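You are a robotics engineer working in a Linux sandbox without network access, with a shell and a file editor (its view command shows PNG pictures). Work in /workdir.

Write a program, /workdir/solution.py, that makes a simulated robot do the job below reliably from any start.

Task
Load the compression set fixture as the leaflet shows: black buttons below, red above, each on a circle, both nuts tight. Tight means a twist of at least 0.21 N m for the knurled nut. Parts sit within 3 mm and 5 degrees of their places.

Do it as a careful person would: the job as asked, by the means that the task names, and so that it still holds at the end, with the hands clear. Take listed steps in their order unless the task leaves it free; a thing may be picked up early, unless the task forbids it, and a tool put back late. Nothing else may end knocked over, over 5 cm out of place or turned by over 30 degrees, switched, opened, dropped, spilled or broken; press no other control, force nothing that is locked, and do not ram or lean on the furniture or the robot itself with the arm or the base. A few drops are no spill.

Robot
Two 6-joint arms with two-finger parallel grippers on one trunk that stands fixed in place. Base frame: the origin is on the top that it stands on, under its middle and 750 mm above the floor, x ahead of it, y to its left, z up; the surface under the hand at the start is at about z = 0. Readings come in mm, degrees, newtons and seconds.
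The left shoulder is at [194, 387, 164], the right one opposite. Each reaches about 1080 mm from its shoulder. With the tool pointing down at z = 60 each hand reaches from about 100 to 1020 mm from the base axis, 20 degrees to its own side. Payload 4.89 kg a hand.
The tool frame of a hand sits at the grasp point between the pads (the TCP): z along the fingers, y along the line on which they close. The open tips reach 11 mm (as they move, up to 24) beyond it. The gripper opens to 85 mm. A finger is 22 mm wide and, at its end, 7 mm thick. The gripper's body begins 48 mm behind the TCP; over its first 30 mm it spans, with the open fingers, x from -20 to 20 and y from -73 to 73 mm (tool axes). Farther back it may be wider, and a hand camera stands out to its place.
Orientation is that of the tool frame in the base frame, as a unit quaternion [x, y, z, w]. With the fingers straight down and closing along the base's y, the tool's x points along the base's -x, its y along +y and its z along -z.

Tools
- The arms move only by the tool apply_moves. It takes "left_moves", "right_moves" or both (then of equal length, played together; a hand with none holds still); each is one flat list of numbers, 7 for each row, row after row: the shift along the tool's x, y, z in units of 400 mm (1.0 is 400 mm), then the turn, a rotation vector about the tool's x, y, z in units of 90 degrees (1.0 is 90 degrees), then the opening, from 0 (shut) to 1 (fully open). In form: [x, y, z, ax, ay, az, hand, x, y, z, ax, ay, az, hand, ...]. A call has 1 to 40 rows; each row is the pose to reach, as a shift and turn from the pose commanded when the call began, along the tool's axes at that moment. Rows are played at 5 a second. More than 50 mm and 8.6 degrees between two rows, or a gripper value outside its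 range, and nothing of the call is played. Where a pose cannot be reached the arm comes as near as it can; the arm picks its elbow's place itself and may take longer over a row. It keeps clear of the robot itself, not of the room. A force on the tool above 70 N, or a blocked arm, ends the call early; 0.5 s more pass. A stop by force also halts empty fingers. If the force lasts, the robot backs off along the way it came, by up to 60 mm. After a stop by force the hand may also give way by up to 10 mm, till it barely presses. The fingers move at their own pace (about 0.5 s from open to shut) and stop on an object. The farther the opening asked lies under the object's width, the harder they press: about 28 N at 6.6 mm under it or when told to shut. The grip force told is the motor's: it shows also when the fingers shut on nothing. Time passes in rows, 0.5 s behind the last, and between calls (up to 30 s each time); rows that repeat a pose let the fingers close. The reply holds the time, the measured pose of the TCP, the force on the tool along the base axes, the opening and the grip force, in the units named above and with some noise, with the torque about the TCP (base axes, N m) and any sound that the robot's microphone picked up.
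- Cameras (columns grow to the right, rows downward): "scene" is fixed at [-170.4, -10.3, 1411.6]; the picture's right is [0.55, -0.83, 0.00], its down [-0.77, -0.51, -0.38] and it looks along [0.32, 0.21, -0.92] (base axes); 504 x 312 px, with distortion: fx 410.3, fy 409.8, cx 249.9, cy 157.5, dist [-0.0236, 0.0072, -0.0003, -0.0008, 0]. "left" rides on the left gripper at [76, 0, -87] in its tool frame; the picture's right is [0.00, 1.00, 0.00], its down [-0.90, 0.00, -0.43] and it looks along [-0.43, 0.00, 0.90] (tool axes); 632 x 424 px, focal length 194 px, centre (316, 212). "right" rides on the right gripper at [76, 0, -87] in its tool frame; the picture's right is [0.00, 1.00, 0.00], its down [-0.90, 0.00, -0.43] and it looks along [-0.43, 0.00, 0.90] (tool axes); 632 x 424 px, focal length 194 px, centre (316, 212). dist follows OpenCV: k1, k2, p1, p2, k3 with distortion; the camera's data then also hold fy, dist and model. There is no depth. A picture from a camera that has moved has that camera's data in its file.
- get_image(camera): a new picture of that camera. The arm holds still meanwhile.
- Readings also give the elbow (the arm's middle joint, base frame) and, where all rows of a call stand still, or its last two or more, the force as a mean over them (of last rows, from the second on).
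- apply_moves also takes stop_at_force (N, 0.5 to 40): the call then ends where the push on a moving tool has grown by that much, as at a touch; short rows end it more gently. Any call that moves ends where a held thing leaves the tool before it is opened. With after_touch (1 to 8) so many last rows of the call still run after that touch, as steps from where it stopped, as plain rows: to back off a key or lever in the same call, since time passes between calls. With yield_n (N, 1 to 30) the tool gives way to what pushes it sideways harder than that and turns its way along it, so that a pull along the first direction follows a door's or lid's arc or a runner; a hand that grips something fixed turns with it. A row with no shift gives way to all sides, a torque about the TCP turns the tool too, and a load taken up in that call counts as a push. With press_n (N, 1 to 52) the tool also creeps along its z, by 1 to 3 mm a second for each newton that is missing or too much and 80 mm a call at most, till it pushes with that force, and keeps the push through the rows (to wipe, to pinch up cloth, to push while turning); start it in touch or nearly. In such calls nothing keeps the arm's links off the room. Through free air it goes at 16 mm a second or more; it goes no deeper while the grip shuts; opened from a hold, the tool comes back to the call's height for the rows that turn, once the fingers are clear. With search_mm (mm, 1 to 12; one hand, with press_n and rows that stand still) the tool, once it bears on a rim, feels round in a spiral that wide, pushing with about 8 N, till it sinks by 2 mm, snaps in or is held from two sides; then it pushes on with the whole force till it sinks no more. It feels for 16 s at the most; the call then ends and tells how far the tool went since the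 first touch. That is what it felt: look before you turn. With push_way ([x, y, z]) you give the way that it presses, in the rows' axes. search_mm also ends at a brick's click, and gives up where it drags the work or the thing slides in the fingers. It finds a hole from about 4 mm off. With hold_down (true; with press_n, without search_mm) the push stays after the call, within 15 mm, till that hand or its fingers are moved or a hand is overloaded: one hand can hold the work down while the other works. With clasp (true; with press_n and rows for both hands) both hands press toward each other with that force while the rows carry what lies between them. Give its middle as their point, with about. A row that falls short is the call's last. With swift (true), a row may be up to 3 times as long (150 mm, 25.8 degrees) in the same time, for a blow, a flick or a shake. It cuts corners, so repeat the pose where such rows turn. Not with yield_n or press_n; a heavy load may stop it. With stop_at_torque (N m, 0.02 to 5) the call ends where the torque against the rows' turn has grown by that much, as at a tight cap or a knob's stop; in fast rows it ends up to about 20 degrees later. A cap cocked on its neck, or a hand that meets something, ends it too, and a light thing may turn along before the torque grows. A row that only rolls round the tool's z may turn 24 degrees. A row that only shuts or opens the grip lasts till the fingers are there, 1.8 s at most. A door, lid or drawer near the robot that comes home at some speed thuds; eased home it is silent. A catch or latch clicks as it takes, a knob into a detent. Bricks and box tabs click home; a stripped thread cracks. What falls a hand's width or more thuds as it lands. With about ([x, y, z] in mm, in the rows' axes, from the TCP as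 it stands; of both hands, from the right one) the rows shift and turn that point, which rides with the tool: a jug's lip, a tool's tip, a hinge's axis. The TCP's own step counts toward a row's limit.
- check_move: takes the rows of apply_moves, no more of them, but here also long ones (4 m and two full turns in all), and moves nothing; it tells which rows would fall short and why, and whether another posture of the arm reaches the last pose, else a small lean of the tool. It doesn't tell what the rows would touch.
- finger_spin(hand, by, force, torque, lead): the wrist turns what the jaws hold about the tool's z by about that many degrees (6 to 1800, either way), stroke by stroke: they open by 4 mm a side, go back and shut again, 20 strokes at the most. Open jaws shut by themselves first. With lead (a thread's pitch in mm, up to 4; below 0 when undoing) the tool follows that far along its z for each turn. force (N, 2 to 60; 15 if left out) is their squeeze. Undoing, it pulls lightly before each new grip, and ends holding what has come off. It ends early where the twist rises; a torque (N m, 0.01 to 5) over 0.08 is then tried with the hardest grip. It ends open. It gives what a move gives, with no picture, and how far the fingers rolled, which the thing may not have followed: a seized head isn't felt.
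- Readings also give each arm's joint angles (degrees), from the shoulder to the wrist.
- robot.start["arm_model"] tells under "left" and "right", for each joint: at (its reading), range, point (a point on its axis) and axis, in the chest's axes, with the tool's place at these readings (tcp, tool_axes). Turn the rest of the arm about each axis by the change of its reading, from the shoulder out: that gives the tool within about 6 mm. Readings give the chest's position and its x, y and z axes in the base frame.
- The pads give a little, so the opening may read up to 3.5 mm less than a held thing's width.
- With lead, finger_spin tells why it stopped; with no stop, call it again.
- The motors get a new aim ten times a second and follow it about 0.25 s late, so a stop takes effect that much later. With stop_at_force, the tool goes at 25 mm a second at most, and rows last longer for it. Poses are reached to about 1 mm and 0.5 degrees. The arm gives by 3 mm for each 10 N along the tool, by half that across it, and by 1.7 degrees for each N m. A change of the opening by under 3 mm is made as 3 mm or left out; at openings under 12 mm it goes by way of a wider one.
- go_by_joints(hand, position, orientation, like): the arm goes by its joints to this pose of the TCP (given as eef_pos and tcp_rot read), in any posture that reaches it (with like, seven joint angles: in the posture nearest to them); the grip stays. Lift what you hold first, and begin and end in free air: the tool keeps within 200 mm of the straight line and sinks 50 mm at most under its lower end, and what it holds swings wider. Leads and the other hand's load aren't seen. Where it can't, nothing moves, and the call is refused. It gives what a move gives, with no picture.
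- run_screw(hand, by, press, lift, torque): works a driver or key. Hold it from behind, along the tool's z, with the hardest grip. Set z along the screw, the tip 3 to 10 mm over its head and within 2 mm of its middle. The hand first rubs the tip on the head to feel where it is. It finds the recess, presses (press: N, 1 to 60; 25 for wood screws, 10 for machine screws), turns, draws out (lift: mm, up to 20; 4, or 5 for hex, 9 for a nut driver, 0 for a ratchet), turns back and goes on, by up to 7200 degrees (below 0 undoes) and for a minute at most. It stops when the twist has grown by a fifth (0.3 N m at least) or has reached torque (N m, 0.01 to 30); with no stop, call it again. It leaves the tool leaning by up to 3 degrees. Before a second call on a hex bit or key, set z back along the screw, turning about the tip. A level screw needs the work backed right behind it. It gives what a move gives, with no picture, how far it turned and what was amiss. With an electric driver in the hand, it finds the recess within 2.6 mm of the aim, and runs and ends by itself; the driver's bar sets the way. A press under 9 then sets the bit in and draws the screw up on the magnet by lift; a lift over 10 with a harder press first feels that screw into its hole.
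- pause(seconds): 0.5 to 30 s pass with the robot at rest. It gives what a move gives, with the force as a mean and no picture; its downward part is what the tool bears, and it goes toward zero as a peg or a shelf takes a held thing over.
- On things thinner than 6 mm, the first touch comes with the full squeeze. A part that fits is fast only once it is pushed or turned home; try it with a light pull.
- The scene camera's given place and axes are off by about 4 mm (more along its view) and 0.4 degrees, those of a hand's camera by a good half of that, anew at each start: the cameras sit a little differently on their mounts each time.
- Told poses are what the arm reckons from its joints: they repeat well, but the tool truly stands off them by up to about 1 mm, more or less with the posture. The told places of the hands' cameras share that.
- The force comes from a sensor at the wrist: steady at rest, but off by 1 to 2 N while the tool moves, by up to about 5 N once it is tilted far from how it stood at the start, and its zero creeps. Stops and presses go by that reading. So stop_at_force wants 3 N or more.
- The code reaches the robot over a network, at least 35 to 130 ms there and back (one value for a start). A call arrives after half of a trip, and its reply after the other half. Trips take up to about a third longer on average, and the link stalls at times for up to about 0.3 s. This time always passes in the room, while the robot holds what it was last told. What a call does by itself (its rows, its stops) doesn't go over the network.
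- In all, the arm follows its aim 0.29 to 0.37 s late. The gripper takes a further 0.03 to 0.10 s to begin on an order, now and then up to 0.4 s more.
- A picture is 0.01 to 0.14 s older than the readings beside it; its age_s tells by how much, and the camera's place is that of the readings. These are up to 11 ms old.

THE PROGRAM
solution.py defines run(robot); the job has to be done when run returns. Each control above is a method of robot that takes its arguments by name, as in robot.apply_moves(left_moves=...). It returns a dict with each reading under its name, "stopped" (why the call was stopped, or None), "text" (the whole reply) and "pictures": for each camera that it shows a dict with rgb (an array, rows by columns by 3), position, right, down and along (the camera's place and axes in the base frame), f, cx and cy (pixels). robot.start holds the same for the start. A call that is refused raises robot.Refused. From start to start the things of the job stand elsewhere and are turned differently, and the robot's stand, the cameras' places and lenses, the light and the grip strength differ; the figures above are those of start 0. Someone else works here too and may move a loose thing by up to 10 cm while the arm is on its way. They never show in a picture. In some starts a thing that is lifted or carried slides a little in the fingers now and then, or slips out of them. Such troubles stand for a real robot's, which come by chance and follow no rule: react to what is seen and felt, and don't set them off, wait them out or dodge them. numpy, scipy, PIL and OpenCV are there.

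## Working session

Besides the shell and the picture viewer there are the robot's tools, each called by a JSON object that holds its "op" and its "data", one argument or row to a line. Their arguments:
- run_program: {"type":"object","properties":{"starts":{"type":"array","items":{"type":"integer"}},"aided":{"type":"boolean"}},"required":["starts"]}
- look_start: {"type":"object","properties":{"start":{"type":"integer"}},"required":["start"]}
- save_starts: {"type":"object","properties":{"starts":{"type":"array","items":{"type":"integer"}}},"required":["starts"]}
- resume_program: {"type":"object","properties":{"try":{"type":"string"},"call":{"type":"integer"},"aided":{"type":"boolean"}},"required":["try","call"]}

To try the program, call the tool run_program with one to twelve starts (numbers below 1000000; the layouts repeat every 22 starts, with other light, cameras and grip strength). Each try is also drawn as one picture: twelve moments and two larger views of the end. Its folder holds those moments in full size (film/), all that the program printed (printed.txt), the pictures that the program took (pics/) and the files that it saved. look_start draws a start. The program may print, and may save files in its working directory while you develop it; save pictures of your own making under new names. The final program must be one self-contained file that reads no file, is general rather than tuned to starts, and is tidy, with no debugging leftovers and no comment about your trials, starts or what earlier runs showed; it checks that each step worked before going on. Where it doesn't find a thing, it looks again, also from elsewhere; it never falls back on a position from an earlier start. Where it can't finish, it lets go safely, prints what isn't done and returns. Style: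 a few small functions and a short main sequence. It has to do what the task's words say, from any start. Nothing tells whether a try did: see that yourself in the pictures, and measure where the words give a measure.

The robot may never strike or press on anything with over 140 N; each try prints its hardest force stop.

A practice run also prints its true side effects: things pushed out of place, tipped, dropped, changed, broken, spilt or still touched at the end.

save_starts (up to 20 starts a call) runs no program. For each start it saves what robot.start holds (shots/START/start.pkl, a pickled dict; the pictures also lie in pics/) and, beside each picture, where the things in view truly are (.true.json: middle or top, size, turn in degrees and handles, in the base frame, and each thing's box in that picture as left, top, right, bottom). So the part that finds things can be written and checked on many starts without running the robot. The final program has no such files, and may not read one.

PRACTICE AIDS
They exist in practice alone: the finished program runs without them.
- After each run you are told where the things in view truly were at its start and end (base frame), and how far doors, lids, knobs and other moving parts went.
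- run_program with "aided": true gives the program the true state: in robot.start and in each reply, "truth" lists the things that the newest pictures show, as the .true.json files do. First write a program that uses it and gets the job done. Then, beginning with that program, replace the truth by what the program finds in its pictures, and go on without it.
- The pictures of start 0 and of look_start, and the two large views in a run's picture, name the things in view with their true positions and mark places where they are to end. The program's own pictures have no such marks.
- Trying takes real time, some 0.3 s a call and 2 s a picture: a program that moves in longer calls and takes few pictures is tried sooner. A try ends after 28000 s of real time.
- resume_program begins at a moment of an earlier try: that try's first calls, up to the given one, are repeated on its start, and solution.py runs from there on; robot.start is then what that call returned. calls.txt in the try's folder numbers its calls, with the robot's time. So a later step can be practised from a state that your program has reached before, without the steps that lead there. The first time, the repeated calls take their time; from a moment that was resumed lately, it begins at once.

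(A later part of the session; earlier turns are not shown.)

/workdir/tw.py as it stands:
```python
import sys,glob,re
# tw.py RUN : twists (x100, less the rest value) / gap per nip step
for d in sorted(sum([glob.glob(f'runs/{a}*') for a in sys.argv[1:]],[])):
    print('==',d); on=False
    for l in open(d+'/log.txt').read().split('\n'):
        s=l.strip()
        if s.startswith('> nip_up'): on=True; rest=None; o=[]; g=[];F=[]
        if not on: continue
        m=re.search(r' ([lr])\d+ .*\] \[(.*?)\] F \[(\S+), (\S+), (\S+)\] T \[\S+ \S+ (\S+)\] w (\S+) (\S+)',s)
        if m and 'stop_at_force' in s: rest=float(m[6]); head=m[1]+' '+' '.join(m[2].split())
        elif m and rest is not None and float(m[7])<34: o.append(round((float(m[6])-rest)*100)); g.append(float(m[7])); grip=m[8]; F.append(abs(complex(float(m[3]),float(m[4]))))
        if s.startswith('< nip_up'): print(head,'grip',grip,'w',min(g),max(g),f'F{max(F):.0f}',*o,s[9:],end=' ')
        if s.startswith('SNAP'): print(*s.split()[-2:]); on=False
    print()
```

{"op": "run_program", "data": {
  "starts": [34,111,69,73,85],
  "aided": true
}}

```text
start 34: the program ran to its end; ended at 1209 s after 632 calls; force stops 0; side effects: none; picture: runs/038_start34/film.png
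truly, at the start (base frame, mm): fixture base middle [150.0, 72.0, 34.0], turned 88.0 degrees; set button middle [230.0, -57.0, 6.0], turned 67.0 degrees; set button middle [426.0, 8.0, 6.0], turned -158.0 degrees; set button middle [316.0, 43.0, 6.0], turned 65.0 degrees; spacer ring middle [232.0, 273.0, 5.0], turned -75.0 degrees; spacer ring middle [303.0, 282.0, 5.0], turned 63.0 degrees; platen middle [262.0, 559.0, 18.0], turned -123.0 degrees; set button middle [189.0, 355.0, 6.0], turned 31.0 degrees; set button middle [264.0, 201.0, 6.0], turned 138.0 degrees; set button middle [324.0, 182.0, 6.0], turned -163.0 degrees; spacer ring middle [365.0, 126.0, 5.0], turned -166.0 degrees; spacer ring middle [389.0, 56.0, 5.0], turned -89.0 degrees; platen middle [343.0, 507.0, 18.0], turned -123.0 degrees; knurled nut middle [126.0, 228.0, 9.0], turned 49.0 degrees; knurled nut middle [309.0, 373.0, 9.0], turned 46.0 degrees; inner tube middle [310.0, -129.0, 12.0], turned -90.0 degrees
truly, at the end (base frame, mm): fixture base middle [149.0, 72.0, 34.0], turned 88.0 degrees; platen middle [149.0, 72.0, 54.0], turned 88.0 degrees; platen middle [149.0, 71.0, 33.0], turned 88.0 degrees; knurled nut middle [152.0, 148.0, 66.0], turned -97.0 degrees; knurled nut middle [147.0, -4.0, 67.0], turned 36.0 degrees; guide pin middle [415.0, -326.0, 50.0], turned -90.0 degrees; core pin middle [415.0, -378.0, 26.0], turned -90.0 degrees; leaflet middle [599.0, -460.0, 133.0], turned -90.0 degrees; rubber charge middle [380.0, -240.0, 6.0], turned -85.0 degrees; core pin middle [415.0, -430.0, 26.0], turned -90.0 degrees; inner tube middle [310.0, -265.0, 12.0], turned -90.0 degrees; pin block middle [415.0, -430.0, 10.0], turned -90.0 degrees; inner tube middle [310.0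, -197.0, 12.0], turned -90.0 degrees; rubber charge middle [380.0, -152.0, 6.0], turned -94.0 degrees; core pin middle [415.0, -482.0, 26.0], turned -90.0 degrees; guide pin middle [415.0, -534.0, 50.0], turned -90.0 degrees
loaded 14 sim 1209s calls 632 pics 85 real 1614s

start 111: the program ran to its end; ended at 1909 s after 1308 calls; force stops 0; side effects: none; picture: runs/038_start111/film.png
truly, at the start (base frame, mm): fixture base middle [211.0, 367.0, 34.0], turned -71.0 degrees; set button middle [216.0, 87.0, 6.0], turned -178.0 degrees; set button middle [556.0, 132.0, 6.0], turned -134.0 degrees; set button middle [335.0, 73.0, 6.0], turned 136.0 degrees; spacer ring middle [456.0, 346.0, 5.0], turned -46.0 degrees; spacer ring middle [450.0, 415.0, 5.0], turned 100.0 degrees; platen middle [214.0, 606.0, 18.0], turned -86.0 degrees; set button middle [331.0, 374.0, 6.0], turned 153.0 degrees; set button middle [114.0, 220.0, 6.0], turned 178.0 degrees; set button middle [401.0, 116.0, 6.0], turned 115.0 degrees; spacer ring middle [223.0, 219.0, 5.0], turned 27.0 degrees; spacer ring middle [384.0, 177.0, 5.0], turned -74.0 degrees; platen middle [310.0, 613.0, 18.0], turned -86.0 degrees; knurled nut middle [399.0, 403.0, 9.0], turned -88.0 degrees; knurled nut middle [434.0, 515.0, 9.0], turned -151.0 degrees; rubber charge middle [380.0, -52.0, 6.0], turned -94.0 degrees
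truly, at the end (base frame, mm): fixture base middle [213.0, 368.0, 34.0], turned -72.0 degrees; spacer ring middle [236.0, 295.0, 22.0], turned 14.0 degrees; platen middle [212.0, 368.0, 54.0], turned 108.0 degrees; spacer ring middle [236.0, 295.0, 43.0], turned -86.0 degrees; platen middle [213.0, 368.0, 33.0], turned 108.0 degrees; knurled nut middle [236.0, 295.0, 69.0], turned -137.0 degrees; knurled nut middle [189.0, 440.0, 66.0], turned -135.0 degrees; guide pin middle [415.0, -226.0, 50.0], turned -90.0 degrees; leaflet middle [599.0, -360.0, 133.0], turned -90.0 degrees; core pin middle [415.0, -278.0, 26.0], turned -90.0 degrees; core pin middle [415.0, -330.0, 26.0], turned -90.0 degrees; guide pin middle [415.0, -434.0, 50.0], turned -90.0 degrees; leaflet middle [606.0, 403.0, 133.0], turned -89.0 degrees; core pin middle [415.0, -382.0, 26.0], turned -90.0 degrees; pin block middle [415.0, -330.0, 10.0], turned -90.0 degrees; inner tube middle [310.0, -29.0, 12.0], turned -90.0 degrees
Not finished, with 14 of 14 parts on the fixture: the nuts do not come tight.
loaded 14 sim 1909s calls 1308 pics 126 real 3194s

start 69: the program ran to its end; ended at 1309 s after 740 calls; force stops 0; side effects: none; picture: runs/038_start69/film.png
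truly, at the start (base frame, mm): fixture base middle [290.0, 345.0, 34.0], turned -90.0 degrees; set button middle [86.0, 2.0, 6.0], turned -87.0 degrees; set button middle [190.0, 344.0, 6.0], turned -173.0 degrees; set button middle [283.0, 42.0, 6.0], turned -99.0 degrees; spacer ring middle [447.0, 70.0, 5.0], turned 58.0 degrees; spacer ring middle [245.0, 108.0, 5.0], turned 46.0 degrees; platen middle [319.0, 605.0, 18.0], turned -69.0 degrees; set button middle [442.0, 404.0, 6.0], turned 76.0 degrees; set button middle [177.0, 446.0, 6.0], turned -50.0 degrees; set button middle [193.0, 198.0, 6.0], turned -34.0 degrees; spacer ring middle [327.0, 207.0, 5.0], turned -3.0 degrees; spacer ring middle [413.0, 343.0, 5.0], turned 158.0 degrees; platen middle [409.0, 639.0, 18.0], turned -69.0 degrees; knurled nut middle [135.0, 528.0, 9.0], turned 71.0 degrees; knurled nut middle [203.0, 261.0, 9.0], turned -152.0 degrees; rubber charge middle [380.0, -52.0, 6.0], turned -94.0 degrees
truly, at the end (base frame, mm): fixture base middle [288.0, 345.0, 34.0], turned -90.0 degrees; set button middle [288.0, 385.0, 23.0], turned -126.0 degrees; set button middle [289.0, 345.0, 23.0], turned 143.0 degrees; set button middle [288.0, 305.0, 23.0], turned 67.0 degrees; spacer ring middle [288.0, 269.0, 42.0], turned 12.0 degrees; spacer ring middle [288.0, 421.0, 22.0], turned 84.0 degrees; platen middle [289.0, 345.0, 33.0], turned -90.0 degrees; set button middle [288.0, 305.0, 43.0], turned 129.0 degrees; set button middle [288.0, 384.0, 43.0], turned -125.0 degrees; set button middle [288.0, 345.0, 43.0], turned -49.0 degrees; spacer ring middle [289.0, 421.0, 42.0], turned 141.0 degrees; spacer ring middle [289.0, 269.0, 22.0], turned 83.0 degrees; platen middle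 [288.0, 345.0, 53.0], turned -90.0 degrees; knurled nut middle [288.0, 421.0, 66.0], turned -35.0 degrees; knurled nut middle [288.0, 269.0, 66.0], turned 81.0 degrees; guide pin middle [415.0, -226.0, 50.0], turned -90.0 degrees
loaded 14 sim 1309s calls 740 pics 95 real 1800s

start 73: the program ran to its end; ended at 1206 s after 665 calls; force stops 0; side effects: none; picture: runs/038_start73/film.png
truly, at the start (base frame, mm): fixture base middle [306.0, 402.0, 34.0], turned 25.0 degrees; set button middle [579.0, 130.0, 6.0], turned 159.0 degrees; set button middle [199.0, 105.0, 6.0], turned -176.0 degrees; set button middle [341.0, 135.0, 6.0], turned -167.0 degrees; spacer ring middle [575.0, 56.0, 5.0], turned -102.0 degrees; spacer ring middle [356.0, 205.0, 5.0], turned -133.0 degrees; platen middle [254.0, 638.0, 18.0], turned -96.0 degrees; set button middle [396.0, 55.0, 6.0], turned -82.0 degrees; set button middle [148.0, 361.0, 6.0], turned -95.0 degrees; set button middle [291.0, 30.0, 6.0], turned -89.0 degrees; spacer ring middle [448.0, 51.0, 5.0], turned -61.0 degrees; spacer ring middle [200.0, 50.0, 5.0], turned -31.0 degrees; platen middle [350.0, 628.0, 18.0], turned -96.0 degrees; knurled nut middle [421.0, 528.0, 9.0], turned 11.0 degrees; knurled nut middle [266.0, 241.0, 9.0], turned -23.0 degrees; inner tube middle [310.0, -29.0, 12.0], turned -90.0 degrees
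truly, at the end (base frame, mm): fixture base middle [306.0, 401.0, 34.0], turned 25.0 degrees; platen middle [306.0, 400.0, 53.0], turned -155.0 degrees; platen middle [306.0, 401.0, 33.0], turned -155.0 degrees; knurled nut middle [375.0, 433.0, 67.0], turned -122.0 degrees; knurled nut middle [237.0, 369.0, 66.0], turned -26.0 degrees; guide pin middle [415.0, -226.0, 50.0], turned -90.0 degrees; leaflet middle [599.0, -360.0, 133.0], turned -90.0 degrees; core pin middle [415.0, -278.0, 26.0], turned -90.0 degrees; core pin middle [415.0, -330.0, 26.0], turned -90.0 degrees; guide pin middle [415.0, -434.0, 50.0], turned -90.0 degrees; core pin middle [415.0, -382.0, 26.0], turned -90.0 degrees; pin block middle [415.0, -330.0, 10.0], turned -90.0 degrees; mould base middle [290.0, -330.0, 12.0], turned -90.0 degrees; rubber charge middle [380.0, -140.0, 6.0], turned -85.0 degrees; inner tube middle [310.0, -165.0, 12.0], turned -90.0 degrees; inner tube middle [310.0, -97.0, 12.0], turned -90.0 degrees
loaded 14 sim 1206s calls 665 pics 84 real 1622s

start 85: the program ran to its end; ended at 1349 s after 748 calls; force stops 0; side effects: none; picture: runs/038_start85/film.png
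truly, at the start (base frame, mm): fixture base middle [290.0, 345.0, 34.0], turned -90.0 degrees; set button middle [125.0, 320.0, 6.0], turned 176.0 degrees; set button middle [370.0, 262.0, 6.0], turned -60.0 degrees; set button middle [135.0, 196.0, 6.0], turned -105.0 degrees; spacer ring middle [468.0, 350.0, 5.0], turned -166.0 degrees; spacer ring middle [522.0, 12.0, 5.0], turned -97.0 degrees; platen middle [291.0, 643.0, 18.0], turned -109.0 degrees; set button middle [299.0, 61.0, 6.0], turned 109.0 degrees; set button middle [388.0, 138.0, 6.0], turned -60.0 degrees; set button middle [348.0, 87.0, 6.0], turned -88.0 degrees; spacer ring middle [162.0, 371.0, 5.0], turned 158.0 degrees; spacer ring middle [128.0, 98.0, 5.0], turned -100.0 degrees; platen middle [382.0, 612.0, 18.0], turned -109.0 degrees; knurled nut middle [316.0, 177.0, 9.0], turned -111.0 degrees; knurled nut middle [409.0, 425.0, 9.0], turned 17.0 degrees; inner tube middle [310.0, -29.0, 12.0], turned -90.0 degrees
truly, at the end (base frame, mm): fixture base middle [288.0, 345.0, 34.0], turned -90.0 degrees; set button middle [289.0, 385.0, 23.0], turned 180.0 degrees; set button middle [289.0, 346.0, 23.0], turned 0.0 degrees; set button middle [289.0, 304.0, 23.0], turned -76.0 degrees; spacer ring middle [289.0, 420.0, 22.0], turned -122.0 degrees; spacer ring middle [288.0, 268.0, 22.0], turned -37.0 degrees; platen middle [289.0, 345.0, 54.0], turned -90.0 degrees; set button middle [289.0, 344.0, 43.0], turned 139.0 degrees; set button middle [290.0, 304.0, 43.0], turned -46.0 degrees; set button middle [289.0, 384.0, 43.0], turned -74.0 degrees; spacer ring middle [289.0, 421.0, 42.0], turned 98.0 degrees; spacer ring middle [289.0, 269.0, 42.0], turned -40.0 degrees; platen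 middle [289.0, 344.0, 33.0], turned -90.0 degrees; knurled nut middle [289.0, 421.0, 67.0], turned -164.0 degrees; knurled nut middle [288.0, 269.0, 67.0], turned -146.0 degrees; guide pin middle [415.0, -226.0, 50.0], turned -90.0 degrees
loaded 14 sim 1348s calls 748 pics 113 real 1745s
```

```bash
cd /workdir; cat lg.py; cat tn.py; python3 sm.py 038_start111 | tail -50; python3 tn.py 038_start111; python3 tw.py 038_start34 038_start69 038_start73 038_start85 038_start111
```

```text
import sys,re,glob
# lg.py RUN from to : compact log lines
L=open(glob.glob(f'runs/{sys.argv[1]}*')[0]+'/log.txt').read().split('\n')
for i in range(int(sys.argv[2])-1,min(int(sys.argv[3]),len(L))):
    s=re.sub(r' +',' ',L[i].strip())
    for a,b in(("'stop_at_force': ","F"),("'stop_at_torque': ","Q"),("stopped in row","STOP"),(" (left hand)",""),(" (right hand)",""),("the torque against the turn grew by as much as was asked","torque"),(", ",",")): s=s.replace(a,b)
    print(i+1,s[:int(sys.argv[4]) if len(sys.argv)>4 else 170])
import sys,glob,re
# tn.py RUN... : tightening phase: felt heights, twists, snapshots
for d in sorted(sum([glob.glob(f'runs/{a}*') for a in sys.argv[1:]],[])):
    print('==',d); on=False; nip=False; F=0
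    for l in open(d+'/log.txt').read().split('\n'):
        s=l.strip(); on=on or s.startswith('> run_down')
        if not on: continue
        if s.startswith('> run_down'): print('RD',end=' ')
        if s.startswith('> nip_up'): print('NIP',end=' '); nip=0; F=0
        m=re.match(r'> stroke_angle (\w).*\[(.*?)\]( -> (\d+))?$',s)
        if m: v=m[2].split(); print(f"{m[1]} y{float(v[3]):.0f} p{float(v[4]):.0f} s{m[4]}",end=' '); nip=nip if nip is False else 1
        if s.startswith('< feel '): print(s[7:],end=' ')
        if s.startswith('> turn_nut'): print('('+s.split()[-2].split('.')[0]+')',end=' ')
        if s.startswith('!!'): print(s,end=' ')
        m=re.search(r'F \[(\S+), (\S+), \S+\] T \[\S+ \S+ (\S+)\] w (\S+)',s)
        if nip and m and (float(m[4])<34 or 'stop_at_force' in s): print(round(float(m[3])*100),end=' '); F=max(F,abs(complex(float(m[1]),float(m[2]))))
        if s.startswith('< nip_up'): print(s[9:],f'F{F:.0f}',end=' '); nip=False
        if s.startswith('SNAP'): print('|',s[5:])
        elif s.startswith(('< nip_up','< run_down')) and 'SNAP' not in open(d+'/log.txt').read(): print()
== 038_start111 L1 pushes r1 r1 p1 r1 r2 p1 n34 n2 | spins 0.07 0.04 0.04 0.07 0.06 0.01 0.10 0.06 0.09 0.05 0.07 0.02 0.12 0.03 0.11 0.06 0.14 0.03 0.02 0.04 | checks failed 131 | lost fixture 14
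   (ring,76,17) L142 #122 t172 l4  [250.1, 17..07, 0.09] w 15.5 0.1  stopped in row 4 (left hand): the held thing left the tool
   (ring,76,17) L143 a ring did not stay in the hand
   (black,0,17) L301 a black button is off its circle
   (platen,0,29.50) L427 the seat of a platen cannot be reached
   (nut,-76,66) L808 #528 t734 l4  [417.6, 39...05, 0.0] w 23.5 0.1  stopped in row 4 (left hand): the held thing left the tool
   (nut,-76,66) L809 a nut did not stay in the hand
   (nut,76,66) L994 there is no room to turn a nut
   (nut,76,66) L1231 there is no room to turn a nut
   (nut,76,66) L1302 there is no room to turn a nut
   (nut,76,66) L1373 there is no room to turn a nut
   (nut,76,66) L1444 there is no room to turn a nut
   (nut,76,66) L1517 there is no room to turn a nut
   (nut,76,66) L1588 there is no room to turn a nut
   (nut,76,66) L1659 there is no room to turn a nut
   (nut,76,66) L1732 there is no room to turn a nut
== runs/038_start111
RD !! TROUBLE there is no room to turn a nut RD 57.40 84.64 (1647) 78.62 (562) 76.59 (197) 75.46 | t1416 [212. 368.] -40,0 1,1 40,1 -40,0 0,1 41,0 n67@144 n67@-156
RD 57.50 75.03 | t1446 [212. 368.] -40,0 1,1 40,1 -40,0 0,1 41,0 n67@144 n67@-155
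NIP 0.07 F0 | t1466 [212. 368.] -40,0 1,1 40,1 -40,0 0,1 41,0 n67@110 n67@-154
NIP 0.04 F0 | t1486 [212. 368.] -40,0 1,1 41,0 -40,0 0,1 41,0 n67@110 n67@169
NIP !! TROUBLE there is no room to turn a nut NIP 0.04 F0 | t1513 [212. 368.] -40,0 1,1 41,0 -40,0 0,1 41,0 n67@77 n67@169
NIP 0.07 F0 | t1533 [212. 368.] -40,0 1,1 41,0 -40,0 0,1 41,-1 n67@77 n67@136
NIP !! TROUBLE there is no room to turn a nut NIP 0.06 F0 | t1560 [212. 368.] -40,0 1,1 41,0 -40,0 0,0 41,-1 n66@46 n67@136
NIP 0.01 F0 | t1580 [212. 368.] -40,0 1,1 41,0 -40,0 0,0 41,-1 n66@46 n67@105
NIP !! TROUBLE there is no room to turn a nut NIP 0.10 F0 | t1607 [212. 368.] -40,0 1,1 41,0 -40,0 0,0 41,-1 n66@14 n67@105
NIP 0.06 F0 | t1627 [212. 368.] -40,0 1,1 41,0 -40,0 0,0 41,-1 n66@14 n67@74
NIP !! TROUBLE there is no room to turn a nut NIP 0.09 F0 | t1654 [212. 368.] -40,0 1,1 41,0 -40,0 0,1 41,-1 n66@-15 n67@74
NIP 0.05 F0 | t1674 [212. 368.] -40,0 1,1 41,0 -40,0 0,0 41,-1 n66@-15 n67@43
NIP !! TROUBLE there is no room to turn a nut NIP 0.07 F0 | t1702 [212. 368.] -40,0 1,1 41,0 -40,0 0,1 41,-1 n66@-46 n68@43
NIP 0.02 F0 | t1722 [212. 368.] -39,0 1,1 41,0 -40,0 0,1 41,-1 n66@-46 n68@14
NIP !! TROUBLE there is no room to turn a nut NIP 0.12 F0 | t1749 [213. 368.] -39,-1 1,-0 41,-1 -40,-1 0,0 41,-1 n66@-76 n68@14
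NIP 0.03 F0 | t1769 [213. 368.] -39,-1 1,-0 41,-1 -39,-1 0,0 41,-1 n66@-76 n68@-15
NIP !! TROUBLE there is no room to turn a nut NIP 0.11 F0 | t1796 [213. 368.] -39,-1 1,-0 41,-1 -39,-1 0,0 41,-1 n66@-106 n68@-16
NIP 0.06 F0 | t1816 [213. 368.] -39,-1 1,-0 41,-1 -39,-1 0,0 41,-1 n66@-106 n68@-47
NIP !! TROUBLE there is no room to turn a nut NIP 0.14 F0 | t1845 [213. 368.] -39,-1 1,-0 41,-1 -39,-1 0,0 41,-1 n66@-135 n69@-47
NIP 0.03 F0 | t1865 [213. 368.] -39,-1 1,-0 41,-1 -39,-1 0,0 41,-1 n66@-135 n69@-76
NIP 0.02 F0 | t1885 [213. 368.] -39,-1 1,-0 41,-1 -39,-1 0,0 41,-1 n66@-135 n69@-106
NIP 0.04 F0 | t1904 [213. 368.] -39,-1 1,-0 41,-1 -39,0 0,0 41,-1 n66@-135 n69@-137
| t1909 [213. 368.] -39,-1 1,-0 41,-1 -39,0 0,0 41,-1 n66@-135 n69@-137
== runs/038_start111
l 33.5 48.2 0.1 grip 42.9 w 31.3 31.3 F6 -3 1 0 -2 -2 1 -4 5 0 0.07 n67@110 n67@-154
l -26.3 11.9 0.1 grip 43.2 w 31.3 31.5 F5 -1 2 4 1 3 0 2 2 1 0.04 n67@110 n67@169
l 33.6 47.9 0.1 grip 43.8 w 30.9 30.9 F3 -1 0 2 0 5 3 1 4 3 0.04 n67@77 n67@169
l -26.3 12. -0.2 grip 43.8 w 30.9 30.9 F8 -1 3 -1 2 0 5 6 2 5 0.07 n67@77 n67@136
l 33.7 47.9 0.2 grip 43.9 w 30.9 30.9 F4 4 4 3 -2 3 1 -1 2 0 0.06 n66@46 n67@136
l -26.4 11.8 0.2 grip 43.9 w 31.3 31.3 F6 -2 -2 -1 -3 -2 -2 -3 0 0 0.01 n66@46 n67@105
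l 33.5 48. 0. grip 43.3 w 31.3 31.3 F6 3 3 0 6 -2 6 0 3 2 0.10 n66@14 n67@105
l -26.1 11.9 0.1 grip 44.0 w 31.3 31.3 F6 1 3 6 4 3 1 -1 2 3 0.06 n66@14 n67@74
l 33.6 47.9 0.3 grip 42.6 w 31.3 31.3 F4 -1 3 4 7 7 -3 4 5 6 0.09 n66@-15 n67@74
l -26.1 12.2 -0. grip 43.4 w 31.3 31.3 F2 0 0 0 1 1 1 2 2 5 0.05 n66@-15 n67@43
l 33.6 47.8 0. grip 43.8 w 31.3 31.3 F5 -1 -4 6 5 7 1 -2 1 0 0.07 n66@-46 n68@43
l -26.5 11.9 0.1 grip 42.9 w 31.3 31.3 F3 1 -2 -2 -1 0 -2 -1 2 -2 0.02 n66@-46 n68@14
l 33.4 47.9 -0.4 grip 44.0 w 31.3 31.3 F6 -8 7 10 5 3 2 8 4 3 0.12 n66@-76 n68@14
l -26.9 12.1 0.1 grip 44.0 w 31.3 31.3 F7 0 0 -1 1 -1 -1 -1 2 1 0.03 n66@-76 n68@-15
l 33.6 47.9 0.1 grip 43.9 w 31.3 31.3 F3 -5 4 1 2 0 10 9 8 3 0.11 n66@-106 n68@-16
l -26.2 12. -0.1 grip 43.9 w 31.3 31.3 F4 3 2 1 3 6 5 4 5 5 0.06 n66@-106 n68@-47
l 33.5 47.9 -0. grip 42.8 w 31.3 31.3 F3 -3 7 15 10 11 6 5 10 0 0.14 n66@-135 n69@-47
l -26.7 12.1 0.1 grip 43.5 w 31.3 31.5 F6 -2 2 -3 3 2 0 2 1 2 0.03 n66@-135 n69@-76
l -26.7 11.9 0.1 grip 43.8 w 31.3 31.3 F1 -1 1 -2 1 0 -2 2 0 1 0.02 n66@-135 n69@-106
l -26.4 11.8 -0.3 grip 44.2 w 31.3 31.3 F4 0 -2 -2 0 -1 -2 1 4 0 0.04 n66@-135 n69@-137

== runs/038_start34
r 148.1 0.1 -0.1 grip 27.1 w 30.8 31.9 F2 -1 20 14 9 0 27 40 0.40 n67@36 n66@-97
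r 147.8 -0.1 0.1 grip 25.1 w 30.8 31.6 F3 -8 1 34 0.34 n67@36 n66@-97

== runs/038_start69
l -164.9 0.4 -0.1 grip 36.0 w 31.2 31.2 F5 -2 3 4 4 3 4 4 4 4 0.04 n67@25 n67@177
l 89.8 -0.1 0.1 grip 37.3 w 32.0 32.0 F3 1 6 4 1 3 4 5 3 5 0.06 n67@25 n67@145
l -164.9 -0.3 -0.2 grip 37.3 w 31.2 31.6 F8 -3 4 4 1 3 3 1 4 4 0.04 n66@-6 n67@145
l 90. -0.2 -0.1 grip 37.5 w 31.6 31.6 F3 0 5 4 6 6 11 13 16 16 0.16 n66@-6 n67@113
l -165.2 -0.1 -0.2 grip 37.7 w 30.8 31.6 F3 9 16 15 18 25 37 0.37 n66@-20 n67@113
l 90.2 0.1 0.2 grip 38.0 w 31.6 31.6 F2 3 9 6 7 7 9 9 12 18 0.18 n66@-20 n66@81
l 89.9 0. 0. grip 37.8 w 31.6 31.6 F1 15 46 0.46 n66@-20 n66@81
l -164.9 0.3 0. grip 37.8 w 32.0 32.0 F4 3 21 22 26 31 0.31 n66@-35 n66@81

== runs/038_start73
r -169.7 -0.1 0.1 grip 43.8 w 31.9 31.9 F6 -2 4 5 4 5 5 6 6 5 0.06 n66@5 n67@-57
r 130.1 -12. -0.1 grip 43.7 w 31.6 31.6 F3 3 8 7 5 8 12 12 16 13 0.16 n66@5 n67@-90
r -169.9 -0.4 0.2 grip 44.1 w 31.6 31.9 F7 1 16 19 17 19 22 25 25 43 0.43 n66@-26 n67@-89
r 130.6 -11.7 -0.2 grip 43.4 w 31.6 31.6 F5 12 19 16 17 15 20 16 25 33 0.33 n66@-26 n67@-122

== runs/038_start85
l -164.8 0.1 0.4 grip 38.7 w 31.5 31.5 F6 3 2 3 3 3 3 3 1 0 0.03 n67@-101 n67@-80
l 90.2 0.1 -0.2 grip 39.1 w 31.3 31.3 F2 4 2 2 2 1 2 1 -1 2 0.02 n67@-102 n67@-110
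l -165.2 -0.1 -0.2 grip 39.2 w 32.0 32.0 F1 -3 2 1 2 2 2 2 2 2 0.02 n67@-133 n67@-110
l 90.4 -0.1 -0.1 grip 38.9 w 31.3 31.3 F5 -1 3 2 -3 1 0 3 5 3 0.05 n67@-133 n67@-138
l -164.7 0.1 0. grip 39.2 w 30.8 32.0 F7 -1 10 11 11 15 1 22 24 24 17 17 28 0.29 n67@-164 n67@-138
l 90. 0.2 -0.5 grip 38.6 w 30.8 31.3 F5 -5 22 27 30 0.30 n67@-164 n67@-146
```

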